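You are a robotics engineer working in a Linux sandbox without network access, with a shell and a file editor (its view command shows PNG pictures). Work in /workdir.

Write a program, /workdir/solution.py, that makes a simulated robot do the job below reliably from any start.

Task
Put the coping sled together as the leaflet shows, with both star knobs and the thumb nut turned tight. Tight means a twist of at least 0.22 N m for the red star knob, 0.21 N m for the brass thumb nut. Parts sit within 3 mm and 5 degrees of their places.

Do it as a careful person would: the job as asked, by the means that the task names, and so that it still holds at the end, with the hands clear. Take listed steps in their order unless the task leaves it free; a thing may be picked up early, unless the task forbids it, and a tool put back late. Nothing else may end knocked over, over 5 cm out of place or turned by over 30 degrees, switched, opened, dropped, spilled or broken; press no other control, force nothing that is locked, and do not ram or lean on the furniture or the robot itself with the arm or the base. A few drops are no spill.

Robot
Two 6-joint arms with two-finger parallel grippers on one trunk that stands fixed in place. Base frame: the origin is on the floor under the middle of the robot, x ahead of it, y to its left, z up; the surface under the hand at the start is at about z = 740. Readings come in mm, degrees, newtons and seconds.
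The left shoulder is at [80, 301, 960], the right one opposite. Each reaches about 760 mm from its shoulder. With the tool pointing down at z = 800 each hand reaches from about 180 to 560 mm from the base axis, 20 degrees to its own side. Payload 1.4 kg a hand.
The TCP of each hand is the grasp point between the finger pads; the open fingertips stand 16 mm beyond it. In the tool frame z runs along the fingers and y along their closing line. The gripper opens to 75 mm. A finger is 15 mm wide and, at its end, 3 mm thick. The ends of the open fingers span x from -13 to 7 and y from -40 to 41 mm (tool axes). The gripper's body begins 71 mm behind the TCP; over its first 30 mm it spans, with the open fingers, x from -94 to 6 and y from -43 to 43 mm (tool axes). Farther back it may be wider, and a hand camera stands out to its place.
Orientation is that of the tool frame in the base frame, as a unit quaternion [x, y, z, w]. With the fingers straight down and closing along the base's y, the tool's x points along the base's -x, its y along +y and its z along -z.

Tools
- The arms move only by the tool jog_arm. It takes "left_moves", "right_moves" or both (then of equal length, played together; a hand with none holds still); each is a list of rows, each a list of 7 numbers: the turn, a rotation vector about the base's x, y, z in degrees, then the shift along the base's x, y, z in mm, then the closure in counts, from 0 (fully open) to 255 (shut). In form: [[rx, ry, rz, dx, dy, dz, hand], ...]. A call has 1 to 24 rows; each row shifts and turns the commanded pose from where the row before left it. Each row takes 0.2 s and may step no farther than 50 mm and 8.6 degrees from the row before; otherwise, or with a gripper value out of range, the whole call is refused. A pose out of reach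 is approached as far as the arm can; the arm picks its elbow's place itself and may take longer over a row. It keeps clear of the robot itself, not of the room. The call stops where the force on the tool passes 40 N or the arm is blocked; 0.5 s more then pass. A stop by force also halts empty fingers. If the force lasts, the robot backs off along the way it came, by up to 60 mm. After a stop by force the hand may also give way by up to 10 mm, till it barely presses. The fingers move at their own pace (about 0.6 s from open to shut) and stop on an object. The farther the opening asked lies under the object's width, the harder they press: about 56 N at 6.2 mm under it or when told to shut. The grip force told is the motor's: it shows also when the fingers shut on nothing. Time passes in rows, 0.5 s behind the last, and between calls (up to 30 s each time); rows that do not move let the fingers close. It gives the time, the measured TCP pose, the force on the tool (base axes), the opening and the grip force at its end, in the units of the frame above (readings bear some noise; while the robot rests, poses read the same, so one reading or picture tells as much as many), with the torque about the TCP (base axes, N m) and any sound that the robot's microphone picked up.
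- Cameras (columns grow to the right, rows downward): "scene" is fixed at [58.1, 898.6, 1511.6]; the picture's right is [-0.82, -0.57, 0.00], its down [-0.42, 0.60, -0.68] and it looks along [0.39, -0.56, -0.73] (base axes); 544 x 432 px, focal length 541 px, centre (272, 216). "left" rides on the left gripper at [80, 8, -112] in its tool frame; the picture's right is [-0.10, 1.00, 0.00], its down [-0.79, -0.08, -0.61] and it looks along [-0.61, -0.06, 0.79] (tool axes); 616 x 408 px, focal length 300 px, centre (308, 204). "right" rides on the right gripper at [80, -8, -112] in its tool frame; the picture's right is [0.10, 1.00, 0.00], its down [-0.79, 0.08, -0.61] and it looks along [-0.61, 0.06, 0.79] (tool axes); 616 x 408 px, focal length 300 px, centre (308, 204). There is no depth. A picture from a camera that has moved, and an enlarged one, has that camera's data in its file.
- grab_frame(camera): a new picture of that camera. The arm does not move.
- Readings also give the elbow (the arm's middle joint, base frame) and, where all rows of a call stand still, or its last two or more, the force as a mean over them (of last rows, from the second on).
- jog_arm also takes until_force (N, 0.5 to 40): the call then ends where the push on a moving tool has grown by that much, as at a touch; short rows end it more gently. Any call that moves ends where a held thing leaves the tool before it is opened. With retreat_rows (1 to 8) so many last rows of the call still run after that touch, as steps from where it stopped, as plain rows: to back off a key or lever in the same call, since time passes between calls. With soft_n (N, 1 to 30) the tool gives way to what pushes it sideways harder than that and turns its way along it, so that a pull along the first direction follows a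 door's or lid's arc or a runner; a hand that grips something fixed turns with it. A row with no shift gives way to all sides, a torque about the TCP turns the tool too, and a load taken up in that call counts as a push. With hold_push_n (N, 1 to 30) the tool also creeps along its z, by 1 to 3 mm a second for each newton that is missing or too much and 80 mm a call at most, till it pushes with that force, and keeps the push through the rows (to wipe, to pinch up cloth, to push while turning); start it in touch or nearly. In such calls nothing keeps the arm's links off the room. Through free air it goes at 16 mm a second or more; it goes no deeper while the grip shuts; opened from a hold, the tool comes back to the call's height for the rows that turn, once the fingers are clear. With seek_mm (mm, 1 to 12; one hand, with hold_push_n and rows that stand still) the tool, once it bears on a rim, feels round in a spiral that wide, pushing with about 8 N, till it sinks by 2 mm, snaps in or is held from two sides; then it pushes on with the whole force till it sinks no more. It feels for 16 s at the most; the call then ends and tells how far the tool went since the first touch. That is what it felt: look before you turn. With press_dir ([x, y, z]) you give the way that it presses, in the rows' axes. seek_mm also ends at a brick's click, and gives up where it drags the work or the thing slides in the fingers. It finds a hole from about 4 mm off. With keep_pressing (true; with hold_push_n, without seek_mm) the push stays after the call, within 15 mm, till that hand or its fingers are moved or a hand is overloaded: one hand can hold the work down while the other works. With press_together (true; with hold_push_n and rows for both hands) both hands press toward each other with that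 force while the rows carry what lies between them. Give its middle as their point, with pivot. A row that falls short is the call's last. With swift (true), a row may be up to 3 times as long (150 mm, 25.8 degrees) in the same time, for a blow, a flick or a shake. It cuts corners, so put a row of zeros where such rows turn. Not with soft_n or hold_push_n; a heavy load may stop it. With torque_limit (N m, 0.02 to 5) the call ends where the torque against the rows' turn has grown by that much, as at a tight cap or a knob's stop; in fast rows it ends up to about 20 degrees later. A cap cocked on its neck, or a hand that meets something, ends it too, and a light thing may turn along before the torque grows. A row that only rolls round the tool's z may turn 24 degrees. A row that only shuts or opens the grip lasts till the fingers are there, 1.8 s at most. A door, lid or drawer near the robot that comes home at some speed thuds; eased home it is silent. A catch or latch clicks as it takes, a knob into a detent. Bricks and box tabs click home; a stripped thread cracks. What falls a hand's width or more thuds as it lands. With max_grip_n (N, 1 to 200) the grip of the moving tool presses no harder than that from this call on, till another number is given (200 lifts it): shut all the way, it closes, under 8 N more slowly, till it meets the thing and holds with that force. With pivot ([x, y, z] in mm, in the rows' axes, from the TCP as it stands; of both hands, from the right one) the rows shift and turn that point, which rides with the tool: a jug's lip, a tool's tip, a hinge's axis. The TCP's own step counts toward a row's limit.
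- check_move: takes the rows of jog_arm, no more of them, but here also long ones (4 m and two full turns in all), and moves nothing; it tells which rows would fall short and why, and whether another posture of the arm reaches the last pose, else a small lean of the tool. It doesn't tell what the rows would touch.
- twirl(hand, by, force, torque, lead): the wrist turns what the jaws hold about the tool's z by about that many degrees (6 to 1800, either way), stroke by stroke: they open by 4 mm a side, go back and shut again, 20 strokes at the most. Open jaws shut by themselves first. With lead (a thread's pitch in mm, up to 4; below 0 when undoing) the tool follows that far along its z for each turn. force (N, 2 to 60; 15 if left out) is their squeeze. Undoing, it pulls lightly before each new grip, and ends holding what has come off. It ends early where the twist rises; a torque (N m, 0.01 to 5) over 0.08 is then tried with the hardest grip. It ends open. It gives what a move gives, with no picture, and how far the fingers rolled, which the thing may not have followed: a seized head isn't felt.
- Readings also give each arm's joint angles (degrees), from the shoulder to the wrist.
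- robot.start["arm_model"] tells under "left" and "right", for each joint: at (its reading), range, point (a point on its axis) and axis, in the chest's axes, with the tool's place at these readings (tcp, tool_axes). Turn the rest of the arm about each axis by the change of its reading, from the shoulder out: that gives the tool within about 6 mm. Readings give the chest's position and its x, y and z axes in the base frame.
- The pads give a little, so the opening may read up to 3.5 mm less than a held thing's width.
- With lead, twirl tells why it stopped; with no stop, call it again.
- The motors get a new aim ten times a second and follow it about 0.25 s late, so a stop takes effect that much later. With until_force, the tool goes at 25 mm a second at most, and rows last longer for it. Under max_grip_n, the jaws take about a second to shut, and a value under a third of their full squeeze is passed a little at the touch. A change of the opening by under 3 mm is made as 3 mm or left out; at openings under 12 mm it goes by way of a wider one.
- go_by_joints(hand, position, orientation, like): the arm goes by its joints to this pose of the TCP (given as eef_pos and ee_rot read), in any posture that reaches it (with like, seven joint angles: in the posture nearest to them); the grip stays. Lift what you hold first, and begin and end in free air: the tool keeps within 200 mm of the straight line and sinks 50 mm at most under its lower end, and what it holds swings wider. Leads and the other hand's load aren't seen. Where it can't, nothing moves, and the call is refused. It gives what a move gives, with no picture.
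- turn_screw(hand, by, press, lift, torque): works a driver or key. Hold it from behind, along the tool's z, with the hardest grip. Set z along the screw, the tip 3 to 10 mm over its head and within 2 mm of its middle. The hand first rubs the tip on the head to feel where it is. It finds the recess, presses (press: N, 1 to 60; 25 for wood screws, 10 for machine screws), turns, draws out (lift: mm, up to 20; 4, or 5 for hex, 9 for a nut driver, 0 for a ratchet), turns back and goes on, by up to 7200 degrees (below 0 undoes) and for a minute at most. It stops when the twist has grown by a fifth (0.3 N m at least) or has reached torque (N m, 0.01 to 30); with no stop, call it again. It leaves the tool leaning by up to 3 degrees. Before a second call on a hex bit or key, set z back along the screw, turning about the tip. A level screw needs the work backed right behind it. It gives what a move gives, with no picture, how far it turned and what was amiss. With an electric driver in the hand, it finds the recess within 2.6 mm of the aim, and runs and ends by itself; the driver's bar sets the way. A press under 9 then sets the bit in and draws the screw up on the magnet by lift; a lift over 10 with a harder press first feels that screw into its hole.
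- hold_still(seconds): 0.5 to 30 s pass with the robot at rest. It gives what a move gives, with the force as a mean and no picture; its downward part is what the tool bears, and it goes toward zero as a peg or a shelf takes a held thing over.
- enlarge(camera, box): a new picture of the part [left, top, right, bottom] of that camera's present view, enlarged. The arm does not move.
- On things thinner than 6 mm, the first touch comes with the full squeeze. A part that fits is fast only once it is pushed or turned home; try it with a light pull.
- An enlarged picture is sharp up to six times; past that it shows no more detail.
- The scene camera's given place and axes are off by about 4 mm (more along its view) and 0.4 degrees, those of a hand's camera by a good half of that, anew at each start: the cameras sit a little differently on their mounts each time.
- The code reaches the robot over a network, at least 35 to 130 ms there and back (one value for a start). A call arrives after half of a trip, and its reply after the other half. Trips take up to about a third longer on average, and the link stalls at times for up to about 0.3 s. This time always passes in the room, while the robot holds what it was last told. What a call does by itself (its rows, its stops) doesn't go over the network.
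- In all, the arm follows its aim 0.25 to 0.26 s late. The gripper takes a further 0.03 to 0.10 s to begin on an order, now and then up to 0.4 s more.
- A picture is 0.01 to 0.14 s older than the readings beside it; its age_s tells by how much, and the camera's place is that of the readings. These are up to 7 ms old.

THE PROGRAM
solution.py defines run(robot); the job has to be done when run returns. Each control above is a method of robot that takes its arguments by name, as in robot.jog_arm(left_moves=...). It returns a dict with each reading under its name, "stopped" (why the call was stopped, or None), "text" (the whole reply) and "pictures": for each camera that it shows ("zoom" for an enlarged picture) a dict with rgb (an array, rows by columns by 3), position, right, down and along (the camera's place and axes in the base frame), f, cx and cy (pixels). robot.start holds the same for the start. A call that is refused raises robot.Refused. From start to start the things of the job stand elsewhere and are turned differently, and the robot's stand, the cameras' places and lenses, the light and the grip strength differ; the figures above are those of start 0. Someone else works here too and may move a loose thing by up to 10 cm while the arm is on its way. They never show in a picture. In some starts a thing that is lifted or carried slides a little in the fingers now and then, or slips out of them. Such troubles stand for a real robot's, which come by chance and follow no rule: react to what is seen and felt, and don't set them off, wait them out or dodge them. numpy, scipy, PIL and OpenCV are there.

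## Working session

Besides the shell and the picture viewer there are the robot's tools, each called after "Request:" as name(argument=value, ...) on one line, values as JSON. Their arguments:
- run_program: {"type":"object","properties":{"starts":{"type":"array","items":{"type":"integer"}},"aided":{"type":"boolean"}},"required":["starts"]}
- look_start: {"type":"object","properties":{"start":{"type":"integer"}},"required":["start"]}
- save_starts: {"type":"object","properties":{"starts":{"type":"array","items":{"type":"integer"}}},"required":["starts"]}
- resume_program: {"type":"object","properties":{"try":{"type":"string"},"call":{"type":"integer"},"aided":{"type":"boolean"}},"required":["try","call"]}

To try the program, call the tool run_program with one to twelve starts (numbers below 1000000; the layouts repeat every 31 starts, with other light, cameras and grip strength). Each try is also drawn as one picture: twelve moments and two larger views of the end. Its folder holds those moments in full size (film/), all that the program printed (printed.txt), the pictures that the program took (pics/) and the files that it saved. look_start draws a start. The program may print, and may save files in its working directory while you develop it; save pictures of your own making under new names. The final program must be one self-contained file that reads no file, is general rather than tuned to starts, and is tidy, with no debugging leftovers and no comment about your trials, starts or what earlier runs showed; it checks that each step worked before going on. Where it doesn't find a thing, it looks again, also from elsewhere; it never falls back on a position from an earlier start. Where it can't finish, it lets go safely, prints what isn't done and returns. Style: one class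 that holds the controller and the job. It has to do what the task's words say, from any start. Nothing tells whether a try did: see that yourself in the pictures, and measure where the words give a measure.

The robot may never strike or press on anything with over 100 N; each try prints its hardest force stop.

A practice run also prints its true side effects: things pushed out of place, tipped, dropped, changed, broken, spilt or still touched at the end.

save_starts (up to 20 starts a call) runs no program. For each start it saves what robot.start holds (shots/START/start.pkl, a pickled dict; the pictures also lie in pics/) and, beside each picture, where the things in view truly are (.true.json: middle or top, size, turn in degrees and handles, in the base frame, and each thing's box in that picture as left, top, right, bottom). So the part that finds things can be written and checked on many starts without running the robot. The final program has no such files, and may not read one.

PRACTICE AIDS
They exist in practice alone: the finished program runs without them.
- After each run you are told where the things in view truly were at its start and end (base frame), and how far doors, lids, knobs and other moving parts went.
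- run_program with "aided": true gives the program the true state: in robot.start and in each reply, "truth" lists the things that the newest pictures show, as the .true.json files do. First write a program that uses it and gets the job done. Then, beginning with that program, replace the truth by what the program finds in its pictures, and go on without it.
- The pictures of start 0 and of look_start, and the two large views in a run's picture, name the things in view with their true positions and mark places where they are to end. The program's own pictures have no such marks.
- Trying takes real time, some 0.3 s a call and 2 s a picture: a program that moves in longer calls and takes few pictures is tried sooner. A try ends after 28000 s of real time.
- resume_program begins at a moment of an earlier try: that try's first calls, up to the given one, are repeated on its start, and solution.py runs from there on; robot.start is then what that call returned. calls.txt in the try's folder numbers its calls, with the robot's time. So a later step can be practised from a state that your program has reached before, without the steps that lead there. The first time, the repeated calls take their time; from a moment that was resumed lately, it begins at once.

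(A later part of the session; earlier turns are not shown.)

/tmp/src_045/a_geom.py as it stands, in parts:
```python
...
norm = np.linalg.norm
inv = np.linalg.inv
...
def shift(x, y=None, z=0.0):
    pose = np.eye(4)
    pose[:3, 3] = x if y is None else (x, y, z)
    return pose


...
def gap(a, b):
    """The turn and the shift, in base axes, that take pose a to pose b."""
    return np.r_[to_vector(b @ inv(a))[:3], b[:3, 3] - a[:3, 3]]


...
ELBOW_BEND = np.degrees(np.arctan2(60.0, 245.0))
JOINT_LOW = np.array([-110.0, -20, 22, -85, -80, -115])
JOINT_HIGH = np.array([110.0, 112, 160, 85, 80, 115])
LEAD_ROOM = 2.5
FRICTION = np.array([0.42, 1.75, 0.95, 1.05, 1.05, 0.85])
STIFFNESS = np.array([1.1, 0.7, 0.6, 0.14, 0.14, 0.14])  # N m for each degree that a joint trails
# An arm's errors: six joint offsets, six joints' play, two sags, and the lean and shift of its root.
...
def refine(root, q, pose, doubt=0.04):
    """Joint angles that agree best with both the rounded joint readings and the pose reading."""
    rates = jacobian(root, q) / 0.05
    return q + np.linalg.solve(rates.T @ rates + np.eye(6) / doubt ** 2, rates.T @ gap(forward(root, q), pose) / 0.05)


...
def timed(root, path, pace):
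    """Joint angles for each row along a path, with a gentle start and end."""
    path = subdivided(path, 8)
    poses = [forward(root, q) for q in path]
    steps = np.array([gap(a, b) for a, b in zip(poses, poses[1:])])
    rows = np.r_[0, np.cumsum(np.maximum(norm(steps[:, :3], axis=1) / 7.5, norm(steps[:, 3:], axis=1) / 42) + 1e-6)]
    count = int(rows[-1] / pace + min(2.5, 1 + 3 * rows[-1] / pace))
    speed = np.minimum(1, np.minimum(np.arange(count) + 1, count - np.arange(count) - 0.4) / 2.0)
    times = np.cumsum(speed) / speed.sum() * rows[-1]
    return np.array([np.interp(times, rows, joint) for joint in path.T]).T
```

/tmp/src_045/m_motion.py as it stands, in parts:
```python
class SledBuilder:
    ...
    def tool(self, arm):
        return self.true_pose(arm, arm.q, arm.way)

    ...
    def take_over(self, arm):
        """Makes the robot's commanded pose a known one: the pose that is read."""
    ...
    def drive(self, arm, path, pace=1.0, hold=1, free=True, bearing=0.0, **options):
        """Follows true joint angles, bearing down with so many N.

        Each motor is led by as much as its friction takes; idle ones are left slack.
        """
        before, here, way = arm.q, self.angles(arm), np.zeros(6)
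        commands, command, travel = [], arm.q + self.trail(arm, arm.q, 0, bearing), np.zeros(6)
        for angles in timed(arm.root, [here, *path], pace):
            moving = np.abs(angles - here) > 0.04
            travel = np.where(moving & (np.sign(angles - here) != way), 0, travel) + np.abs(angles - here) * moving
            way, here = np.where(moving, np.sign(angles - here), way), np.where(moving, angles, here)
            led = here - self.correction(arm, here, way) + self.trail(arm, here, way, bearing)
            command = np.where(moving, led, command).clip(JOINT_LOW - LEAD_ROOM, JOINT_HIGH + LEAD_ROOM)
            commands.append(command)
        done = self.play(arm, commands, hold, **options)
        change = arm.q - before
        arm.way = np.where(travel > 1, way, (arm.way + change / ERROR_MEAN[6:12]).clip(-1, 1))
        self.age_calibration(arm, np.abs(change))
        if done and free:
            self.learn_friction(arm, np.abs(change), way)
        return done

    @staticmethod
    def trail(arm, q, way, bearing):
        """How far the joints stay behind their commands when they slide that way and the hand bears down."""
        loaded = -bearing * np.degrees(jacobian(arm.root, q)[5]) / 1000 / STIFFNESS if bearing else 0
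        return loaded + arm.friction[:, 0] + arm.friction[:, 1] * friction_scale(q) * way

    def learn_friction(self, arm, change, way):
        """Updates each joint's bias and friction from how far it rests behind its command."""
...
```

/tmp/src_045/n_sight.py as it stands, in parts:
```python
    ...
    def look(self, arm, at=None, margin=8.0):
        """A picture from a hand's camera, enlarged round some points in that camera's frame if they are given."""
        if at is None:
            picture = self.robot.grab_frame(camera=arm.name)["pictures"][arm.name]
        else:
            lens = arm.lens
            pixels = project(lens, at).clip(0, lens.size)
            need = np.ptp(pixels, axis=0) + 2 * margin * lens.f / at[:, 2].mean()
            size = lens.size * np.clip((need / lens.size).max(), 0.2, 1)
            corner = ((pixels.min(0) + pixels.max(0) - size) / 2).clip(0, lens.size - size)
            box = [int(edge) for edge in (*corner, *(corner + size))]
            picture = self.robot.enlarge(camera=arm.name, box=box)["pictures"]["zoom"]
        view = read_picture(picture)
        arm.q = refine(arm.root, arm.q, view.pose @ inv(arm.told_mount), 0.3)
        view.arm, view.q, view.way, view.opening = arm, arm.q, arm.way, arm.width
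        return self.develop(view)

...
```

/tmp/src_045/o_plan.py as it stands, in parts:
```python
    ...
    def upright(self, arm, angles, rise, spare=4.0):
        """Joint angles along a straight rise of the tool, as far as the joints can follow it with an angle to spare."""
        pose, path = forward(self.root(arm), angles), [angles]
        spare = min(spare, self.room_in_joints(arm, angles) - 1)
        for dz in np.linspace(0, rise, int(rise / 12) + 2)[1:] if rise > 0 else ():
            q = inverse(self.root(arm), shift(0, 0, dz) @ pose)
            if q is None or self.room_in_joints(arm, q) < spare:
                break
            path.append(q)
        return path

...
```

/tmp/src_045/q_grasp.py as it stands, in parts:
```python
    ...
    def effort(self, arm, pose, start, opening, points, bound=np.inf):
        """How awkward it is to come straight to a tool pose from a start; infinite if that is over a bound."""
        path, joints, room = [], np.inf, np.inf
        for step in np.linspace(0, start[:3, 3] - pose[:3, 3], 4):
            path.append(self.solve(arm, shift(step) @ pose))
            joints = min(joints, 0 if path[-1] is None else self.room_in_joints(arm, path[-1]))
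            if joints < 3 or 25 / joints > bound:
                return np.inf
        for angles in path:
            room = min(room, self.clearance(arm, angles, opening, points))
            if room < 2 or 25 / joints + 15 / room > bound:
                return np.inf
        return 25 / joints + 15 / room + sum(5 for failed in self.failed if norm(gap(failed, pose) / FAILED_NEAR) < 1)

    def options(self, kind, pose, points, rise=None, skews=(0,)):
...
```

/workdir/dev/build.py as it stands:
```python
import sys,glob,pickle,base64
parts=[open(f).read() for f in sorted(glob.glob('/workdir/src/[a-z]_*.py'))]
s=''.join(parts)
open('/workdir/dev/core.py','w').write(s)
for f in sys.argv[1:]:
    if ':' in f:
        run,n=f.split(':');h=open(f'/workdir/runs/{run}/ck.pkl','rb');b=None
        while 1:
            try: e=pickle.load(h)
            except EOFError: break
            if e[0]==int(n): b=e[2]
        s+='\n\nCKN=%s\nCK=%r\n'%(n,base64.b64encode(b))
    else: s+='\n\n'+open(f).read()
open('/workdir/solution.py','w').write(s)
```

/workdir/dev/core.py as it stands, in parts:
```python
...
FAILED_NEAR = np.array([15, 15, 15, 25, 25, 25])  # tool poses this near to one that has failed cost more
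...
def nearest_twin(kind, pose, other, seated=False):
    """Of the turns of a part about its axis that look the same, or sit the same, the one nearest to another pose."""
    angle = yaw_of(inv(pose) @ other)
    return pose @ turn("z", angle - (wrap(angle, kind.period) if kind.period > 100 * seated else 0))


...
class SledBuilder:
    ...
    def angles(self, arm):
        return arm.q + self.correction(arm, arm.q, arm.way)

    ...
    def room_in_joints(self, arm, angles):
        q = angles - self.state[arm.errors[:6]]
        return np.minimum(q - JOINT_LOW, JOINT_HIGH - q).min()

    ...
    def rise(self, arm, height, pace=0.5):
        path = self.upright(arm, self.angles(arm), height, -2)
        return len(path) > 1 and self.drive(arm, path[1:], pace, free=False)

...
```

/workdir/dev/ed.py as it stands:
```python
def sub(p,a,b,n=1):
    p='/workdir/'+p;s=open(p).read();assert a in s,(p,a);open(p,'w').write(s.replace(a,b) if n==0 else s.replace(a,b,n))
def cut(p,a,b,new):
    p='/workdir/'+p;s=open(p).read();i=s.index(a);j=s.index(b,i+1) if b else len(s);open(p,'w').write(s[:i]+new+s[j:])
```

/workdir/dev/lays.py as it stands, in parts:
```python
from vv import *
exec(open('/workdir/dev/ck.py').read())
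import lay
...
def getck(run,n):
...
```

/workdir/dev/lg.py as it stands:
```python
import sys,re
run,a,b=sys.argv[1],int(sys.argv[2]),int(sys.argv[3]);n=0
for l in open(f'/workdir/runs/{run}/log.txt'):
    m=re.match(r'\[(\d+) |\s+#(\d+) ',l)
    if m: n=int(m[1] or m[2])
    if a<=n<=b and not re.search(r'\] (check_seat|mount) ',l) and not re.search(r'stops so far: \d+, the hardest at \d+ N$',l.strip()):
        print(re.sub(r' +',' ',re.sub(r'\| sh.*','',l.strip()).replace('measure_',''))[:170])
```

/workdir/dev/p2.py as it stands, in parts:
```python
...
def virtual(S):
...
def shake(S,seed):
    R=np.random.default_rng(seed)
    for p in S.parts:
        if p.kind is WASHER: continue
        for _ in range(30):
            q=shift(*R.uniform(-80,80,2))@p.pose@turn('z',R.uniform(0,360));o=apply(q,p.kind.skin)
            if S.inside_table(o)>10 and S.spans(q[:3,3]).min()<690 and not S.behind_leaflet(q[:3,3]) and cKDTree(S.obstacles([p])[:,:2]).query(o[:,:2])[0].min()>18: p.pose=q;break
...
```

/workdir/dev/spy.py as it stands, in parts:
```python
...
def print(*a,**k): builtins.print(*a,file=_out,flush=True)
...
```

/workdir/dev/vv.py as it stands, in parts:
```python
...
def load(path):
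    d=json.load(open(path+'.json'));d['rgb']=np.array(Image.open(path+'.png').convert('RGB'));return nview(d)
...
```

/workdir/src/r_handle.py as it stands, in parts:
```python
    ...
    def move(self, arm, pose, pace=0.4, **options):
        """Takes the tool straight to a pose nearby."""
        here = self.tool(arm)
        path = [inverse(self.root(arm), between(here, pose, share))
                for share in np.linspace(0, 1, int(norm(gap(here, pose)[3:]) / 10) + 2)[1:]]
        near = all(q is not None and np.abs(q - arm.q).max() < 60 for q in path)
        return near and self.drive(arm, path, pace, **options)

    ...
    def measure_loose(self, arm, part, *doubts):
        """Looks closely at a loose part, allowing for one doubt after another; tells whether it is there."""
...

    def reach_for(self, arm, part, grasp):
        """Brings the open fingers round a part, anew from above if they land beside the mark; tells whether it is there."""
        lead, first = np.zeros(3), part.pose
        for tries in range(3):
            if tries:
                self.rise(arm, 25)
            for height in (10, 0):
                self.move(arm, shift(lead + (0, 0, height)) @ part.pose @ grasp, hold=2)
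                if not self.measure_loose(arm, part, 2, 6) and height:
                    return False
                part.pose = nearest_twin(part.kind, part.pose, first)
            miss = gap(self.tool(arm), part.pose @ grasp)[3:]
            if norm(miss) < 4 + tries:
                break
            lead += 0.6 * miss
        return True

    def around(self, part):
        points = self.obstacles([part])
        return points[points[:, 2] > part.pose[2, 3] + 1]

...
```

```bash
cd /workdir && cat > solution.py <<'E'
def run(robot):
    s=robot.start
    print({k:v for k,v in s.items() if k not in('pictures','arm_model')})
    r=robot.grab_frame(camera='left');print({k:v for k,v in r.items() if k not in('pictures','arm_model')})
    r=robot.jog_arm(left_moves=[[0,0,0,0,0,0,166]]);print(r['stopped'],r['text'][:200])
E
python3 dev/sm.py 051 | grep -E "^==|OUT|:F|search|NONE|put_by|review|stopped|~ ~|RE[0-9]" | grep -v -A100 XXX | cut -c1-260 | awk '/^== 051_start136/{skip=1} /^== 051_start139/{skip=0} !skip'
```

```text
== 051_start125 <37 look_round True [433. 160. 327.] > <37 plan_slide [-0.  0.  0.] 0 parts>
841 1273s grip l t25 c4.2 | RE858:True calls 14 miss [ 1.   2.2 -0.5] a5 in low 0.1 seat T 0.1 -0.3 1.4
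== 051_start126 <37 look_round True [586.  46. 281.] > <37 plan_slide [ -0. -80. 140.] 1 parts>
37 44s guard l t15 c9.3 relay | <60 plan_slide [ -0. -80. 140.] 0 parts> <72 search_base True [508.4 180.5 -79.7]> <72 slide_base True [508.4 180.5 -79.7] wanted [506. 186.] -79> <72 plan_slide [-0.  0.  0.] 0 parts>
72 123s guard l t15 c5.7 | L76:0.09/0.21 [3.8, 10.6, -0.8] <78 search chip guard [580. 447. 741.]> take78:F
== 051_start127 <37 look_round True [456.  31.  83.] > <37 plan_slide [-0.  0.  0.] 0 parts>
== 051_start128 <37 look_round True [507.  74. 251.] > <37 plan_slide [ 12. -60.   0.] 0 parts> <52 search_base True [445.8  77.1 -98.5]> <52 slide_base True [445.8  77.1 -98.5] wanted [447.  74.] -97> <52 plan_slide [0. 0. 0.] 0 parts>
52 96s guard l t15 c4.7 | L70:0.66/0.36 [-2.9, -5.2, -4.6] RE70:True calls 15 miss [ 8.9  5.5 23.4] take73:F
73 137s guard l t35 c8.1 | L77:0.34/0.13 [4.7, -5.8, -0.8] <79 search chip guard [619. 406. 741.]> take79:F
79 144s guard l t15k-15 c9.2 | RE96:True calls 14 miss [-0.3 -0.3 -0.4] a11 in low 3.4 seat T -0.2 0.3 2.3
238 284s spacer l t15 c2.9 | RE250:True calls 9 miss [-1.8  0.2  0.6] a4 in low 0.1 seat T -0.1 -0.4 0.1
348 392s washer r t15 c10.3 relay | L358:0.00/0.00 [0.0, 0.0, 0.0] RE358:True calls 5 miss [-2.4  0.7 -1.1] H360:0.00/0.00F [-0.0, 0.0, 0.0] H361:0.00/0.00F [0.0, 0.0, 0.0]
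402 475s washer r t25 c7.4 | RE416:True calls 9 miss [-2.9  0.5 -0. ] a4 in low 5.6 seat T -0.7 0.5 0.9
== 051_start129 <37 look_round True [386. 151. 189.] > <37 plan_slide [0. 0. 0.] 0 parts>
37 43s guard l t15k42 c12.1 | take41:F
132 155s block l t5 c7.4 | a8 in ~ ~ low -0.1 seat T -0.5 0.6 0.2
== 051_start130 <37 look_round True [565. 115. 274.] > <37 plan_slide [ -0. -80.  40.] 0 parts> <52 search_base True [485.3 155.7 -88. ]> <52 slide_base True [485.3 155.7 -88. ] wanted [485. 155.] -86> <52 plan_slide [0. 0. 0.] 0 parts>
52 95s guard l t25 c20.8 relay | RE64:True calls 9 miss [-1.6 -2.  -0.8]
78 140s guard l t5 c12.7 | L85:0.23/0.32 [-0.7, -3.3, 0.6] RE90:True calls 9 miss [-1.8  0.6 -2.5] a5 in low 0.4 seat T -0.7 -0.7 0.8
347 396s washer l t35 c8.3 | RE359:True calls 9 miss [ 1.2 -0.8  0.6] a3 in low 1.1 seat T -0.9 -0.2 0.7
403 466s knob l t15 c2.2 | RE417:True calls 9 miss [-1.9 -1.8 -1. ] a5 in left 15 456 246 3.8 h0 7.1 screw True 13 strokes 0 stops h -0.8  408 0.26/395 0.36/392 0.41/388 seat T 0.2 -0.2 -0.1
657 902s knob l t15 c2.3 | RE671:True calls 9 miss [0.2 1.4 0.3] a3 in left 15 444 228 3.6 h0 7.8 screw True 13 strokes 0 stops h 0.0  392 0.35/388 0.37/385 0.47/381 seat T -0.1 -0.2 0.2
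== 051_start131 <37 look_round True [454. 213. 267.] > <37 plan_slide [0. 0. 0.] 0 parts>
75 109s block l t15 c2.6 | RE87:True calls 9 miss [-1.4 -1.5 -1.3] a8 in ~ low -0.9 seat T 0.0 0.4 0.2
349 382s knob r t25 c9.7 relay | RE363:True calls 9 miss [0.6 0.8 0.7]
604 832s knob r t25 c10.6 relay | RE623:True calls 14 miss [-2.9  0.  -0.8]
634 872s knob l t15 c2.3 | RE648:True calls 9 miss [0.7 1.3 0. ] a3 in left 15 456 240 3.6 h0 7.7 screw True 13 strokes 2 stops h -0.3  418 0.36/415 0.37/411 0.49/408 seat T 0.2 0.3 -0.4
== 051_start132 <37 look_round True [487.  17. 264.] > <37 plan_slide [  0. -80.  20.] 0 parts> <52 search_base True [408.4  38.8 -96.7]> <52 slide_base True [408.4  38.8 -96.7] wanted [407.  37.] -96> <52 plan_slide [0. 0. 0.] 0 parts>
279 322s washer l t35 c8.8 | RE291:True calls 9 miss [-3.9 -0.8 -2.2] a4 ~ in low 6.5 seat T -0.5 -0.1 0.0
320 369s washer r t15 c2.4 | RE334:True calls 9 miss [ 2.5 -0.2  0.9] a3 in low 2.2 seat T -0.4 -0.3 -0.0
== 051_start133 <37 look_round True [558. 108. 275.] > <37 plan_slide [  0. -80.  60.] 2 parts>
58 97s guard l t15 c9.3 relay | H69:1.00/1.00 [-1.1, -2.4, 0.2] <82 plan_slide [  0. -80.  60.] 0 parts> <94 search_base True [478.7 164.8 -85.2]> <94 slide_base True [478.7 164.8 -85.2] wanted [478. 168.] -85> <94 plan_slide [0. 0. 0.] 0 parts>
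94 161s guard l t15 c3.8 | a10 ~ ~ OUT150[-4.8, -2.1, -2.2] a3 in ~ ~ low 2.6 seat T -0.4 -0.2 1.1
240 302s block l t25 c4.6 | a6 in ~ ~ low 0.2 seat T 0.0 -0.1 0.8
294 358s spacer l t25 c4.1 | RE306:True calls 9 miss [0.6 0.1 0.4] a4 in low -0.4 seat T -0.0 -0.3 0.5
354 432s spacer l t15 c3.1 | RE373:True calls 14 miss [-1.1  1.3  0.5] a2 in low 0.1 seat T 0.2 0.3 0.3
395 475s bar l t15 c2.6 | a8 ~ OUT441[-4.4, 1.0, 1.3] a4 ~ OUT461[-4.5, 0.4, 1.2] a3 OUT475[-4.2, 0.7, 1.3] a5 ~ in ~ low -0.4 seat T 0.4 -0.7 0.6
806 1052s knob r t45 c20.9 relay | L813:0.67/0.50 [-0.9, 4.4, 2.8] L815:0.61/0.31 [-2.7, 3.8, 3.0] L825:0.74/0.68 [-3.1, 5.1, 2.5] L827:0.66/0.38 [-3.2, 1.8, 3.8] RE827:True calls 16 miss [-5.2 -0.9  3.4]
1054 1484s grip r t70 c43.4 relay | RE1064:True calls 5 miss [ 1.   1.3 -0.7]
1112 1573s nut r t15 c8.6 relay | take1116:F
== 051_start134 <37 look_round True [490. -36. 264.] > <37 plan_slide [-0.  0.  0.] 0 parts>
60 104s guard l t15 c20.6 relay | L64:0.02/0.11 [-14.7, 4.0, 0.3] <66 search chip guard [545. 207. 742.]> take66:F
175 260s block r t15 c3.8 | RE189:True calls 9 miss [-0.  -2.  -2.2] H191:1.00/0.96 [-0.3, 2.9, 0.1] a6 in low -0.3 seat T 0.3 0.4 1.0
228 316s spacer l t15 c3.9 | RE242:True calls 9 miss [ 0.2 -0.9 -1.9] a4 in low 1.0 seat T 0.4 0.0 0.4
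311 417s bar l t15 c6.3 | a5 ~ OUT350[-3.6, 3.6, -2.1] a7 ~ OUT382[-6.3, 5.1, -0.6] a4 in ~ low 2.8 seat T 0.3 -0.5 1.0
== 051_start139 <37 look_round True [456. 264. 279.] > <37 plan_slide [0. 0. 0.] 0 parts>
37 43s guard l t15 c2.5 | RE56:True calls 14 miss [ 0.2 -0.2  0.7] a8 ~ ~ OUT98[-5.0, -0.5, -2.0] a3 in low 2.3 seat T -0.4 -0.1 1.5
331 357s washer l t25 c4.1 | RE343:True calls 9 miss [0.3 0.8 0.2] a4 in low 3.2 seat T -0.3 0.2 1.0
587 792s knob r t45 c19.5 relay | L594:0.70/0.59 [-1.3, 5.8, 2.8] L596:0.70/0.56 [-2.2, 3.4, 3.3] L600:0.14/0.06 [5.8, -2.9, 3.5] RE600:False calls 8 miss  <603 search star knob False> take603:F
603 824s NONE star knob | <655 look_round True [452. 262. 280.] >
```

Request:
resume_program(try="051_start136", call=62)

```text
start 136: the program ran to its end; ended at 121 s after 2 calls; force stops 0; side effects: cs guard is still touched; picture: runs/054_start136/film.png
truly, at the start (base frame, mm): green sled base middle [442.0, 99.0, 787.0], turned 99.0 degrees; cherry fence block middle [401.0, 324.0, 749.0], turned 2.0 degrees; black spacer middle [407.0, -78.0, 747.0], turned 172.0 degrees; thick steel washer middle [476.0, -144.0, 759.0], turned -87.0 degrees; cherry fence block middle [594.0, 92.0, 749.0], turned 3.0 degrees; black spacer middle [666.0, -241.0, 747.0], turned -46.0 degrees; thick steel washer middle [480.0, -204.0, 759.0], turned -87.0 degrees; blue clamp bar middle [523.0, 472.0, 745.0], turned 25.0 degrees; walnut grip middle [471.0, -354.0, 775.0], turned 138.0 degrees; orange chip guard middle [623.0, 353.0, 761.0], turned -21.0 degrees; red star knob middle [578.0, -78.0, 752.0], turned -73.0 degrees; red star knob middle [563.0, -155.0, 752.0], turned -20.0 degrees; brass thumb nut middle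 [565.0, -221.0, 748.0], turned 167.0 degrees; peg board middle [478.0, -174.0, 751.0], turned -87.0 degrees
truly, at the end (base frame, mm): green sled base middle [422.0, 102.0, 787.0], turned 98.0 degrees; cherry fence block middle [401.0, 324.0, 749.0], turned 2.0 degrees; cherry fence block middle [594.0, 92.0, 749.0], turned 3.0 degrees; black spacer middle [666.0, -241.0, 747.0], turned -46.0 degrees; blue clamp bar middle [523.0, 472.0, 745.0], turned 25.0 degrees; walnut grip middle [471.0, -354.0, 775.0], turned 138.0 degrees; orange chip guard middle [622.0, 347.0, 761.0], turned -18.0 degrees; red star knob middle [578.0, -78.0, 752.0], turned -73.0 degrees; brass thumb nut middle [565.0, -221.0, 748.0], turned 167.0 degrees; leaflet middle [739.0, 34.0, 873.0], turned -90.0 degrees; peg board middle [478.0, -174.0, 751.0], turned -87.0 degrees; red rosette middle [265.0, -860.0, 753.0], turned 180.0 degrees
{'stopped': None, 'text': '1.37 times; it has an f, cx and cy of its own', 'clock': 120.0, 'left_eef_pos': [584.4, 372.2, 767.1], 'left_ee_rot': [0.144, 0.983, -0.055, 0.101], 'left_contact_force': [12.6, 2.1, -1.5], 'left_torque': [0.01, 0.1, 0.01], 'left_width': 26.4, 'left_gripper_force': 0.1, 'left_joint angles': [-8.8, 77.0, 0.0, 28.6, 65.0, 80.6, -24.7], 'left_elbow': [334.1, 341.9, 1019.0], 'right_eef_pos': [248.2, -485.9, 980.3], 'right_ee_rot': [0.351, 0.936, -0.025, 0.024], 'right_contact_force': [0.1, -0.9, -0.2], 'right_torque': [-0.02, 0.07, 0.02], 'right_width': 75.0, 'right_gripper_force': 0.1, 'right_joint angles': [-43.3, 4.5, 0.0, 99.3, 72.5, 91.5, -2.2], 'right_elbow': [89.9, -327.9, 1223.0], 'chest position': [-0.1, -0.0, 959.8], 'chest axes': [[1.0, 0.0, 0.0], [0.0, 1.0, 0.0], [0.0, 0.0, 1.0]], '1.37 times; it has an f, cx and cy of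 its own': ''}
{'stopped': None, 'text': 'taken', 'taken': ''}
None clock: 121.0
left_eef_pos: [584.1, 372.1, 766.9]
left_ee_rot: [0.144, 0.983, -0.055, 0.101]
left_contact_force: [13.6, 2.4, -0.4]
left_mean force: [14.1, 2.61, -1.44]
left_torque: [-0.03, 0.16, 0.01]
```

```bash
cd /workdir && python3 dev/lg.py 051_start128 52 100 | cut -c1-200;  python3 dev/lg.py 051_start128 348 420 | cut -c1-200; python3 dev/lg.py 051_start139 587 660 | cut -c1-200
```

```text
[52 96s] search_base True [445.8 77.1 -98.5]
[52 96s] slide_base True [445.8 77.1 -98.5] wanted [447. 74.] -97
[52 96s] plan_slide [0. 0. 0.] 0 parts
[52 96s] choose guard l t15 c4.7
True [ [619. 413. 740.] 61 h 0 to [505. 68. 752.] -98
[55 115s] loose sh 1.00/1.00 n 92 d [ 0. 0. 0. 0.6 -0.1 -0.4]
[57 118s] loose sh 1.00/0.97 n 84 d [ 0.3 0.1 0.1 1. -0.1 0.1]
[59 120s] loose sh 1.00/0.96 n 67 d [ 0.2 0.1 0. 0.5 -0.5 0.3]
[62 123s] loose sh 1.00/0.92 n 75 d [ 0.2 0.1 -0.1 0.3 -0.8 0.5]
[64 125s] loose sh 1.00/0.99 n 86 d [ 0.1 0.1 0. -0.3 -0.4 2.8]
[68 128s] loose sh 0.98/0.98 n 122 d [-3.3 1. -0. -5. 2. 4.7]
[70 131s] loose sh 0.66/0.36 n 89 d [ 1.7 0.4 0.2 -2.9 -5.2 -4.6]
[70 131s] reach_for True calls 15 miss [ 8.9 5.5 23.4]
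[73 137s] take False
[73 137s] choose guard l t35 c8.1
True [ [621. 411. 738.] 61 h 0 to [505. 68. 752.] -98
[77 139s] loose sh 0.34/0.13 n 47 d [ 0. -0. 1.9 4.7 -5.8 -0.8]
[79 144s] search chip guard [619. 406. 741.]
[79 144s] take False
[79 144s] choose guard l t15k-15 c9.2
True [ [619. 406. 741.] 60 h 0 to [505. 68. 752.] -98
[82 148s] loose sh 1.00/1.00 n 154 d [ 0. 0. -0.1 -1.9 0.7 -0.4]
[84 150s] loose sh 1.00/1.00 n 156 d [-0. -0. 0. 1.2 -0.4 -0. ]
[86 152s] loose sh 1.00/1.00 n 183 d [-0.5 0.3 0. -0.4 -0.6 0.3]
[89 155s] loose sh 1.00/1.00 n 153 d [ 0.1 0.1 -0.1 -0. 0.3 -0.2]
[91 157s] loose sh 1.00/1.00 n 151 d [-0. 0.1 0. 0.5 -0.4 -0.2]
[94 161s] loose sh 1.00/1.00 n 155 d [-0.1 -0. 0. -0. -0.2 0.1]
[96 162s] loose sh 0.99/1.00 n 152 d [-0.3 -0.1 -0. 0.1 -0.4 1.3]
[96 162s] reach_for True calls 14 miss [-0.3 -0.3 -0.4]
[98 164s] held True w 5.2 sh 1.00/0.99 n 54 d [-0.2 0.2 -0.3 0.2 0.6 -0.1]
[348 392s] inspect [-0. 0.1 0.3 -0. 0.4 1. ] sh 0.97/0.77 n 114 d [-0. 0.1 0.3 -0. 0.4 1. ]
[348 392s] choose washer r t15 c10.3 relay
True [ [ 580. -192. 758.] 0 h 0 to [ 350. -100. 740.] 0
[353 415s] loose sh 1.00/0.97 n 48 d [-0. -0.2 0. -1.6 -0.1 2.2]
[355 418s] loose sh 1.00/1.00 n 26 d [ 0.1 0. 0. -0.8 0.7 1.2]
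[358 420s] loose sh 0.00/0.00 n 0 d [-0. 0. 0. 0. 0. 0.]
[358 420s] reach_for True calls 5 miss [-2.4 0.7 -1.1]
[360 421s] held False w 26.5 sh 0.00/0.00 n 0 d [-0. 0. 0. -0. 0. 0.]
[361 421s] held False w 26.5 sh 0.00/0.00 n 0 d [-0. 0. 0. 0. 0. 0.]
[363 423s] held True w 26.5 sh 1.00/1.00 n 30 d [-1.5 -0.5 -0. -1. -0.7 1. ]
[363 423s] take True
[365 427s] held True w 26.5 sh 1.00/1.00 n 30 d [-0.2 -0.1 0. -0.3 -0. 0.3]
[370 433s] loose sh 0.98/1.00 n 47 d [-0.1 -0.2 0. 3. 1.4 -9.3]
[370 433s] choose washer l t15 c2.5
True [ [ 348. -101. 742.] 0 h 330 to [445. 173. 794.] -8
[375 450s] loose sh 1.00/1.00 n 48 d [ 0.2 0. -0. 6.4 -3.7 -10.4]
[377 454s] loose sh 0.56/0.39 n 27 d [ 0.5 0.8 0. 1.3 -5.7 -6.4]
[379 456s] loose sh 0.38/0.23 n 18 d [ 0.2 0.4 -0. 2.8 0.6 -1.8]
[379 456s] reach_for True calls 4 miss [ 0.5 -3.8 0.2]
[381 457s] held True w 25.5 sh 1.00/1.00 n 30 d [ 0. -0.2 -0. 1.8 3.9 0.2]
[383 459s] held True w 25.5 sh 1.00/0.98 n 30 d [ 0.2 -0.2 -0. 0.1 -0. -0. ]
[383 459s] take True
[385 463s] held True w 25.5 sh 1.00/1.00 n 30 d [-0. -0.1 -0. -0. 0. 0. ]
[387 463s] misfit z75 [ 0.2 -0.2 -0. 1.6 -2. -22.6] 
[390 465s] misfit z74 [ 0.4 0.3 0. -1.8 -0.1 -8.7] 
[393 467s] misfit z74 [ 0.4 0.2 -0. -1.6 -0.1 -4.3] 
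[393 467s] aim 0.6579466504880547
[397 471s] misfit z75 [-0.1 -1.1 -0. 1.3 -0.9 6.4] 
[397 471s] enter True
[398 473s] sink to 1 b0 got 2.3 [ 0.2 0.1 0.8 -0.1]
[398 473s] lower True 2.3
[398 473s] thread_on True
[402 475s] inspect [ 0. -0.5 -0. 0.3 0.4 1.1] sh 0.96/0.92 n 46 d [ 0. -0.5 -0. 0.3 0.4 1.1]
[402 475s] choose washer r t25 c7.4
True [ [ 585. -134. 759.] 0 h 30 to [431. 79. 794.] 22
[407 484s] loose sh 1.00/0.99 n 48 d [ 0. -0.1 -0. -1.6 -1. 2.2]
[409 487s] loose sh 1.00/0.99 n 48 d [-0. -0.2 -0. -2.2 -0.2 2.1]
[411 489s] loose sh 1.00/0.96 n 48 d [-0. -0.5 -0. -2.2 -1.6 1.3]
[414 493s] loose sh 1.00/0.95 n 48 d [ 0.1 -0.2 0. -1.6 -1.6 2. ]
[416 494s] loose sh 1.00/0.96 n 46 d [-0. -0.2 0. -3. -1.6 0.7]
[416 494s] reach_for True calls 9 miss [-2.9 0.5 -0. ]
[418 496s] held True w 26.8 sh 1.00/1.00 n 31 d [-0.8 -0.4 -0. -0.5 -0.4 0.5]
[420 498s] held True w 26.8 sh 0.97/0.98 n 31 d [ 0. -0.2 0. -0.1 -0. 0.1]
[420 498s] take True
[587 792s] inspect [-0.1 -0.1 37.5 0.2 -0.2 -0. ] sh 0.98/1.00 n 85 d [ 0. -0.1 -10.5 0.3 -0.1 -0. ]
[587 792s] choose knob r t45 c19.5 relay
True [ [696. -64. 738.] 60 h 306 to [450. 60. 740.] 72
[592 811s] loose sh 0.84/0.86 n 81 d [-0.1 0.6 -0.2 -5. 6.9 3.7]
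[594 814s] loose sh 0.70/0.59 n 69 d [-0.3 0.5 -0.5 -1.3 5.8 2.8]
[596 815s] loose sh 0.70/0.56 n 71 d [-0.4 0.3 -0.2 -2.2 3.4 3.3]
[600 819s] loose sh 0.14/0.06 n 14 d [ 0. -0.1 -15.5 5.8 -2.9 3.5]
[600 819s] reach_for False calls 8 miss
[603 824s] search star knob False
[603 824s] take False
[603 824s] choose NONE star knob
[655 904s] look_round True [452. 262. 280.]
[655 904s] choose knob r t45 c20.3 relay
True [ [693. -64. 738.] 60 h 342 to [450. 60. 740.] 36
[660 944s] loose sh 0.98/0.97 n 93 d [ 0.3 0.1 -0.2 -2.6 0.1 1.2]
```

```bash
cd /workdir && cat > /tmp/e.py <<'E'
import sys; sys.path.insert(0,'/workdir/dev')
from ed import *
sub('src/a_geom.py','''JOINT_LOW = np.array([-110.0, -20, 22, -85, -80, -115])
''','''# The elbow is kept bent: in a straight arm its friction reads as a force that stops the robot.
JOINT_LOW = np.array([-110.0, -20, 28, -85, -80, -115])
''')
sub('src/m_motion.py','''        if done and free:
            self.learn_friction(arm, np.abs(change), way)
''','''        if done and free:
            astray = np.abs(arm.command - arm.q - self.trail(arm, arm.q, way, 0))[way != 0].max(initial=0) > ASTRAY
            self.learn_friction(arm, np.abs(change), way)
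            if astray:
                self.take_over(arm)
''')
sub('src/a_geom.py','''LEAD_ROOM = 2.5
''','''LEAD_ROOM = 2.5
ASTRAY = 2.0  # a joint this far from where it should rest is blocked, or the robot has reset its command
''')
sub('src/n_sight.py','''        arm.q = refine(arm.root, arm.q, view.pose @ inv(arm.told_mount), 0.3)
        view.arm, view.q, view.way, view.opening = arm, arm.q, arm.way, arm.width
''','''        before, arm.q = arm.q, refine(arm.root, arm.q, view.pose @ inv(arm.told_mount), 0.3)
        view.arm, view.q, view.way, view.opening = arm, arm.q, arm.way, arm.width
        if np.abs(arm.q - before).max() > ASTRAY:
            self.take_over(arm)
''')
cut('src/r_handle.py','    def reach_for(self','    def around(self','''    def reach_for(self, arm, part, grasp):
        """Brings the open fingers round a part, anew from above if they land beside the mark; tells whether they get there."""
        lead, first = np.zeros(3), part.pose
        for leeway in (4.5, 5.5, 7):
            for height in (10, 0):
                self.move(arm, shift(lead + (0, 0, height)) @ part.pose @ grasp, hold=2)
                if not self.measure_loose(arm, part, 2, 6) and height:
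                    return False
                part.pose = nearest_twin(part.kind, part.pose, first)
            miss = gap(self.tool(arm), part.pose @ grasp)[3:]
            if norm(miss) < leeway:
                return True
            lead += 0.6 * miss.clip(-6, 6)
            self.rise(arm, 25)
        return False

''')
E
python3 /tmp/e.py; cat dev/p2.py; cat dev/lays.py
```

```text
"""virtual executor: plans only. usage: p2.py half [seed]"""
from lays import *
import sys
def virtual(S):
    out=[]
    def carry(way,seat=None):
        out.append('%s:%s%d%s%s:%.0f'%(way.part.kind.name.split()[-1][:2],way.hand[0],way.tilt,'k%d'%way.skew if way.skew else '','' if way.seated else '*',way.cost))
        way.part.moves+=1;way.part.pose=way.target;way.part.level=0;return True
    def slide(goal):
        d=gap(S.base_pose(),goal);out.append('SLIDE(%.0f,%.0f,%.0f)'%(d[3],d[4],d[2]));S.state[:3]=*goal[:2,3],yaw_of(goal);return True
    def check(part,seat): part.mounted=True;part.seat=seat;return True
    def screw(part,seat):
        k=S.plan_strokes(part,seat);out[-1]+='(%s)'%(k and '%s%d/%d'%(k.arm.name[0],k.tilt,k.start-k.end));return k is not None
    S.carry,S.slide_base,S.check_seat,S.screw_down,S.look_round=carry,slide,check,screw,lambda *a:0
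    S.failed=[];S.arrange();out.append('|')
    for kind,seat in STEPS:
        if not S.mount(kind,seat):
            p=next(p for p in S.parts if p.kind is kind and not p.mounted)
            out.append('FAIL-%s@%s'%(kind.name.split()[-1],p.pose is not None and (p.pose[:2,3].round(),S.spans(p.pose[:3,3]).min().round())));check(p,seat);p.pose=np.eye(4)
    return ' '.join(out)
def shake(S,seed):
    R=np.random.default_rng(seed)
    for p in S.parts:
        if p.kind is WASHER: continue
        for _ in range(30):
            q=shift(*R.uniform(-80,80,2))@p.pose@turn('z',R.uniform(0,360));o=apply(q,p.kind.skin)
            if S.inside_table(o)>10 and S.spans(q[:3,3]).min()<690 and not S.behind_leaflet(q[:3,3]) and cKDTree(S.obstacles([p])[:,:2]).query(o[:,:2])[0].min()>18: p.pose=q;break
if __name__=='__main__':
  for s in sorted(RUNS)[int(sys.argv[1])::2]:
    S=get(s)
    if len(sys.argv)>2: shake(S,int(sys.argv[2])+s)
    t=time.time();b=S.state[:3].round();r=virtual(S);print(s,b,'%.0fs'%(time.time()-t),r,flush=True)
from vv import *
exec(open('/workdir/dev/ck.py').read())
import lay
NAMES={'guard':GUARD,'block':FENCE,'spacer':SPACER,'bar':BAR,'washer':WASHER,'knob':KNOB,'grip':GRIP,'nut':NUT}
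def fix(S):
    for a in S.arms.values(): a.preload=np.zeros(6)
    for p in S.parts: p.__dict__.setdefault('moves',0)
    return S
def get(s): return fix(load_ck(None,open(f'/workdir/dev/S{s}.bin','rb').read()))
def getck(run,n):
    h=open(f'/workdir/runs/{run}/ck.pkl','rb');b=None
    while 1:
        try: e=pickle.load(h)
        except EOFError: break
        if e[0]==n: b=e[2]
    S=fix(load_ck(None,b))
    for a in S.arms.values(): a.preload=np.zeros(6)
    return S
```

```bash
cd /workdir && cat > dev/p3.py <<'E'
from p2 import *
import glob
best={}
for d in sorted(glob.glob('/workdir/runs/04[35]_*')+glob.glob('/workdir/runs/051_*')):
    best[int(d.split('start')[1])%31]=d.split('/')[-1]
for k in sorted(best)[int(sys.argv[1])::2]:
    n=pickle.load(open(f'/workdir/runs/{best[k]}/ck.pkl','rb'))[0]
    S=getck(best[k],n)
    if len(sys.argv)>2: shake(S,int(sys.argv[2])+k)
    t=time.time();b=S.state[:3].round();r=virtual(S);print(k,b,'%.0fs'%(time.time()-t),r,flush=True)
E
python3 dev/build.py && (dev/py dev/p3.py 0 > /tmp/p0.txt 2>&1 & dev/py dev/p3.py 1 > /tmp/p1.txt 2>&1; wait); cat /tmp/p0.txt /tmp/p1.txt | sort -n | cut -c1-420
```

```text
0 [439. 272. 268.] 40s | gu:l35:11 bl:l15:3 bl:l15:3 sp:l15:3 sp:l35:8 ba:l15:2 wa:l15:3 wa:l15:3 kn:l15:3(l15/210) kn:l15:3(l15/210) gr:l15:3 nu:r50*:26 nu:l15:3(l15/210)
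1 [433. 160. 327.] 49s | gu:l15:3 bl:l15:3 bl:l15:4 sp:l25:6 sp:r15*:8 sp:l15:3 ba:l15:2 wa:l15:3 wa:l15:3 kn:l15:3(l15/210) kn:r25*:10 kn:l15:2(l15/216) gr:l25:5 nu:l35:8(l15/210)
2 [586.  46. 281.] 76s gu:l15*:9 SLIDE(-80,140,-0) | gu:l15:5 bl:l15:3 bl:l35k-15:13 sp:l15:3 sp:r15*:9 sp:l15:3 ba:l15:2 wa:l35:8 wa:r15*:8 wa:l15:2 kn:l25:5(l15/210) kn:r35*:15 kn:l15:2(l15/210) gr:r15*:9 gr:l15:3 nu:r35*:14 nu:l15:2(l15/216)
3 [456.  31.  83.] 46s | gu:l15*:11 gu:l15:3 bl:l25:9 bl:l5:8 sp:r15:3 sp:l15:3 ba:l15:5 wa:r15:3 wa:r25:7 kn:r15:3(r15/216) kn:r25:6(l15/210) gr:r15*:9 gr:l15:3 nu:l35:8(l15/216)
4 [507.  74. 251.] 54s SLIDE(-60,0,12) | gu:l25:5 bl:l15:3 bl:l15:3 sp:l15:3 sp:l15:4 ba:l15:2 wa:r25*:11 wa:l15:2 wa:r25:8 kn:l25:4(l15/210) kn:r25:8(l15/210) gr:r15:3 nu:r15:3(r15/210)
5 [386. 151. 189.] 55s | gu:l15k42:12 bl:l15:3 bl:l5:7 sp:l15:3 sp:r15*:8 sp:l15:3 ba:l15:3 wa:l15:2 wa:l15:3 kn:l15:2(l15/210) kn:r15*:8 kn:l15:2(l15/210) gr:r25:8 nu:r25:6(l15/216)
6 [565. 115. 274.] 64s SLIDE(-80,40,-0) | bl:l15*:34 gu:l25*:25 gu:l15k-30:12 bl:l15:3 bl:l15:4 sp:l15:3 sp:l35:8 ba:l15:2 wa:l25:5 wa:l35:7 kn:r15*:8 kn:l15:2(l15/210) kn:r15*:9 kn:l15:2(l15/216) gr:r15*:9 gr:l15:3 nu:r35:13(l15/210)
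7 [454. 213. 267.] 42s | gu:l15:4 bl:l15:3 bl:l15:6 sp:l15:3 sp:l15:3 ba:l15:2 wa:l15:3 wa:l25:4 kn:r25*:10 kn:l15:2(l15/216) kn:r25*:10 kn:l15:2(l15/216) gr:l15:3 nu:l35:7(l15/216)
8 [487.  17. 264.] 57s SLIDE(-80,20,0) | gu:l15k42:12 bl:l15:3 bl:l15:6 sp:l15:3 sp:r15:3 ba:l15:2 wa:r25:9 wa:r15:2 kn:r25:9(l15/216) kn:r35:8(r15/210) gr:r15:2 nu:r15:3(r15/210)
9 [558. 108. 275.] 84s bl:r15*:8 gu:l15*:9 SLIDE(-80,60,0) | gu:l15:4 bl:l15:5 bl:r15*:15 bl:l25:5 sp:l25:4 sp:r15*:9 sp:l15:3 ba:l15:3 wa:l35:8 wa:r15*:9 wa:l15:3 kn:l15:2(l15/216) kn:r50*:24 kn:l15:2(l15/210) FAIL-grip@(array([ 787., -161.]), np.float64(740.0)) nu:r15*:9 nu:l15:3(l15/210)
10 [490. -36. 264.] 83s | bl:l15*:29 gu:l15*:21 gu:r35:14 bl:l15:3 bl:r25:4 sp:l15:4 sp:r15:4 ba:l25:6 wa:r15*:9 wa:l15:3 wa:r15:3 kn:l15:3(l15/192) kn:r15:3(r15/192) gr:r15:3 nu:r15:3(r15/216)
11 [503. 151. 272.] 94s SLIDE(-40,0,12) | gu:l15*:18 gu:l15k30:11 bl:l15:3 bl:l15:3 sp:r15*:9 sp:l15:3 sp:r45*:20 sp:l15:3 ba:l15:3 wa:l35:8 wa:l35:8 kn:l15:3(l15/210) kn:l25:4(l15/210) gr:r15*:9 gr:l15:3 nu:r35:13(l15/210)
12 [441.  92.  99.] 62s SLIDE(-20,0,-0) | gu:l35*:19 gu:r5:7 bl:l15:3 bl:l35:9 sp:l15:3 sp:r35:12 ba:l15:2 wa:r15:3 wa:r25:8 kn:r15:3(r15/210) kn:r25:9(l15/210) gr:r15*:8 gr:l15:2 nu:r15*:8 nu:l15:2(l15/210)
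13 [510.  44. 272.] 64s gu:l15*:8 SLIDE(-40,20,0) | gu:l25:7 bl:l15:3 bl:l45k-30:20 sp:l35:9 sp:r25:8 ba:l15:2 wa:r15*:12 wa:l25:5 wa:r25:8 kn:r25*:13 kn:l25:5(l15/210) kn:r35:11(l15/216) gr:r15:3 nu:r25:4(r15/204)
14 [535. 158. 270.] 51s SLIDE(-40,60,0) | gu:l35k42:18 bl:l15:3 bl:l15:3 sp:l25:4 sp:l25:5 ba:l15:2 wa:l25:4 wa:l35:7 kn:l15:2(l15/210) kn:r15*:8 kn:l15:2(l15/210) gr:r25*:13 gr:l15:3 nu:l25:4(l15/216)
15 [456. 264. 279.] 56s | gu:l15:3 bl:l15:3 bl:l15:4 sp:l15:3 sp:l15:3 ba:l15:2 wa:l15:4 wa:l25:4 kn:l15:2(l15/210) kn:r45*:21 kn:l15:2(l15/210) gr:l15:3 nu:l25:4(l15/210)
```

```bash
cd /workdir && cat > /tmp/e.py <<'E'
import sys; sys.path.insert(0,'/workdir/dev')
from ed import *
sub('src/a_geom.py','''# The elbow is kept bent: in a straight arm its friction reads as a force that stops the robot.
JOINT_LOW = np.array([-110.0, -20, 28, -85, -80, -115])
''','''JOINT_LOW = np.array([-110.0, -20, 24, -85, -80, -115])
''')
sub('src/a_geom.py','''LEAD_ROOM = 2.5
''','''LEAD_ROOM = np.array([2.5, 2.5, 0, 2.5, 2.5, 2.5])
BENT = 28.0  # with a straighter elbow, its friction reads as a force that may stop the robot
''')
sub('src/a_geom.py','''    rows = np.r_[0, np.cumsum(np.maximum(norm(steps[:, :3], axis=1) / 7.5, norm(steps[:, 3:], axis=1) / 42) + 1e-6)]
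''','''    needs = norm(steps[:, :3], axis=1) / 7.5, norm(steps[:, 3:], axis=1) / 42, np.abs(np.diff(path[:, 2])) / 9
    rows = np.r_[0, np.cumsum(np.max(needs, 0) + 1e-6)]
''')
sub('src/o_plan.py','''            if q is None or self.room_in_joints(arm, q) < spare:''','''            if q is None or self.room_in_joints(arm, q) < spare or q[2] < min(angles[2], BENT):''')
sub('src/q_grasp.py','''        return 25 / joints + 15 / room + sum(5 for failed in self.failed if norm(gap(failed, pose) / FAILED_NEAR) < 1)
''','''        straight = max(BENT + 10 - min(angles[2] for angles in path), 0)
        failures = sum(norm(gap(failed, pose) / FAILED_NEAR) < 1 for failed in self.failed)
        return 25 / joints + 15 / room + straight / 3 + 5 * failures
''')
E
python3 /tmp/e.py; python3 dev/build.py && (dev/py dev/p3.py 0 > /tmp/p0.txt 2>&1 & dev/py dev/p3.py 1 > /tmp/p1.txt 2>&1; wait); cat /tmp/p0.txt /tmp/p1.txt | sort -n | cut -c1-420
```

```text
0 [439. 272. 268.] 39s | gu:l35:11 bl:l15:3 bl:l15:3 sp:l15:3 sp:l35:8 ba:l15:2 wa:l15:3 wa:l15:3 kn:l15:3(l15/210) kn:l15:3(l15/210) gr:l15:3 nu:r50*:26 nu:l15:3(l15/210)
1 [433. 160. 327.] 48s | gu:l15:3 bl:l15:3 bl:l15:4 sp:l25:5 sp:r15*:8 sp:l15:3 ba:l15:2 wa:l15:3 wa:l15:3 kn:l15:3(l15/210) kn:r25*:10 kn:l15:2(l15/216) gr:l25:4 nu:l35:8(l15/210)
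2 [586.  46. 281.] 74s gu:l15*:9 SLIDE(-80,140,-0) | gu:l15:5 bl:l15:3 bl:l35k-15:12 sp:l15:3 sp:r15*:9 sp:l15:3 ba:l15:2 wa:l35:8 wa:r15*:8 wa:l15:2 kn:l25:4(l15/210) kn:r35*:14 kn:l15:2(l15/210) gr:r15*:9 gr:l15:3 nu:r35*:13 nu:l15:2(l15/216)
3 [456.  31.  83.] 46s | gu:l15*:11 gu:l15:3 bl:l25:9 bl:l5:8 sp:r15:3 sp:l25:4 ba:l15:5 wa:r15:3 wa:r25:7 kn:r15:3(r15/216) kn:r25:6(l15/210) gr:r15*:9 gr:l15:3 nu:l35:8(l15/216)
4 [507.  74. 251.] 53s SLIDE(-60,0,12) | gu:l25:5 bl:l15:3 bl:l15:3 sp:l15:3 sp:l15:4 ba:l15:2 wa:r25*:10 wa:l15:2 wa:r25:8 kn:l25:4(l15/210) kn:r25:7(l15/210) gr:r15:3 nu:r15:3(r15/210)
5 [386. 151. 189.] 37s | gu:l15k42:12 bl:l15:3 bl:l5:7 sp:l15:3 sp:l35:9 ba:l15:3 wa:l15:2 wa:l15:3 kn:l15:2(l15/210) kn:r15*:8 kn:l15:2(l15/210) gr:r25:8 nu:r25:6(l15/216)
6 [565. 115. 274.] 59s SLIDE(-80,40,-0) | gu:l25*:27 gu:l15k30:11 bl:l15:3 bl:l15:4 sp:l15:3 sp:l35:8 ba:l15:2 wa:l25:4 wa:l35:7 kn:r15*:8 kn:l15:2(l15/210) kn:r15*:9 kn:l15:2(l15/216) gr:r15*:9 gr:l15:3 nu:r35:13(l15/210)
7 [454. 213. 267.] 42s | gu:l15:4 bl:l15:3 bl:l15:6 sp:l15:3 sp:l15:3 ba:l15:2 wa:l15:3 wa:l25:4 kn:r25*:10 kn:l15:2(l15/216) kn:r25*:10 kn:l15:2(l15/216) gr:l15:3 nu:l35:7(l15/216)
8 [487.  17. 264.] 58s SLIDE(-80,20,0) | gu:l15k42:12 bl:l15:3 bl:l15:6 sp:l15:3 sp:r15:3 ba:l15:2 wa:r25:9 wa:r15:2 kn:r25:9(l15/216) kn:r35:8(r15/210) gr:r15:2 nu:r15:3(r15/210)
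9 [558. 108. 275.] 103s bl:r15*:8 gu:l15*:9 SLIDE(-80,60,0) | gu:l15:4 bl:l15:5 bl:r15*:15 bl:l25:4 sp:l25:4 sp:r15*:9 sp:l15:3 ba:l15:3 wa:l35:7 wa:r15*:9 wa:l15:3 kn:l15:2(l15/216) kn:r50*:24 kn:l15:2(l15/210) gr:r70*:49 gr:l15:3 nu:r15*:9 nu:l15:3(l15/210)
10 [490. -36. 264.] 85s | bl:l15*:29 gu:l15*:21 gu:r35:14 bl:l15:3 bl:r15:4 sp:l15:4 sp:r15:4 ba:l25:6 wa:r15*:9 wa:l15:3 wa:r15:3 kn:l15:3(l15/192) kn:r15:3(r15/192) gr:r15:3 nu:r15:3(r15/216)
11 [503. 151. 272.] 77s SLIDE(-40,0,12) | gu:l15*:18 gu:l15k30:11 bl:l15:3 bl:l15:3 sp:r15*:9 sp:l15:3 sp:r45*:20 sp:l15:3 ba:l15:3 wa:l35:8 wa:l35:8 kn:l15:3(l15/210) kn:l25:4(l15/210) gr:r15*:9 gr:l15:3 nu:r35:13(l15/210)
12 [441.  92.  99.] 62s SLIDE(-20,0,-0) | gu:l15*:17 gu:l15:4 bl:l15:3 bl:l35:9 sp:l15:3 sp:r35:12 ba:l15:2 wa:r15:3 wa:r25:8 kn:r15:3(r15/210) kn:r25:8(l15/210) gr:r15*:8 gr:l15:2 nu:r15*:8 nu:l15:2(l15/210)
13 [510.  44. 272.] 64s gu:l15*:8 SLIDE(-40,20,0) | gu:l25:7 bl:l15:3 bl:l45k-30:20 sp:l35:9 sp:r25:8 ba:l15:2 wa:r15*:12 wa:l25:4 wa:r25:8 kn:r25*:12 kn:l25:4(l15/210) kn:r35:11(l15/216) gr:r15:3 nu:r25:4(r15/204)
14 [535. 158. 270.] 53s SLIDE(-40,60,0) | gu:l35k42:18 bl:l15:3 bl:l15:3 sp:l25:4 sp:l25:5 ba:l15:2 wa:l25:4 wa:l35:7 kn:l15:2(l15/210) kn:r15*:8 kn:l15:2(l15/210) gr:r25*:13 gr:l15:3 nu:l25:4(l15/216)
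15 [456. 264. 279.] 56s | gu:l15:3 bl:l15:3 bl:l15:4 sp:l15:3 sp:l15:3 ba:l15:2 wa:l15:4 wa:l25:4 kn:l15:2(l15/210) kn:r45*:20 kn:l15:2(l15/210) gr:l15:3 nu:l25:4(l15/210)
```

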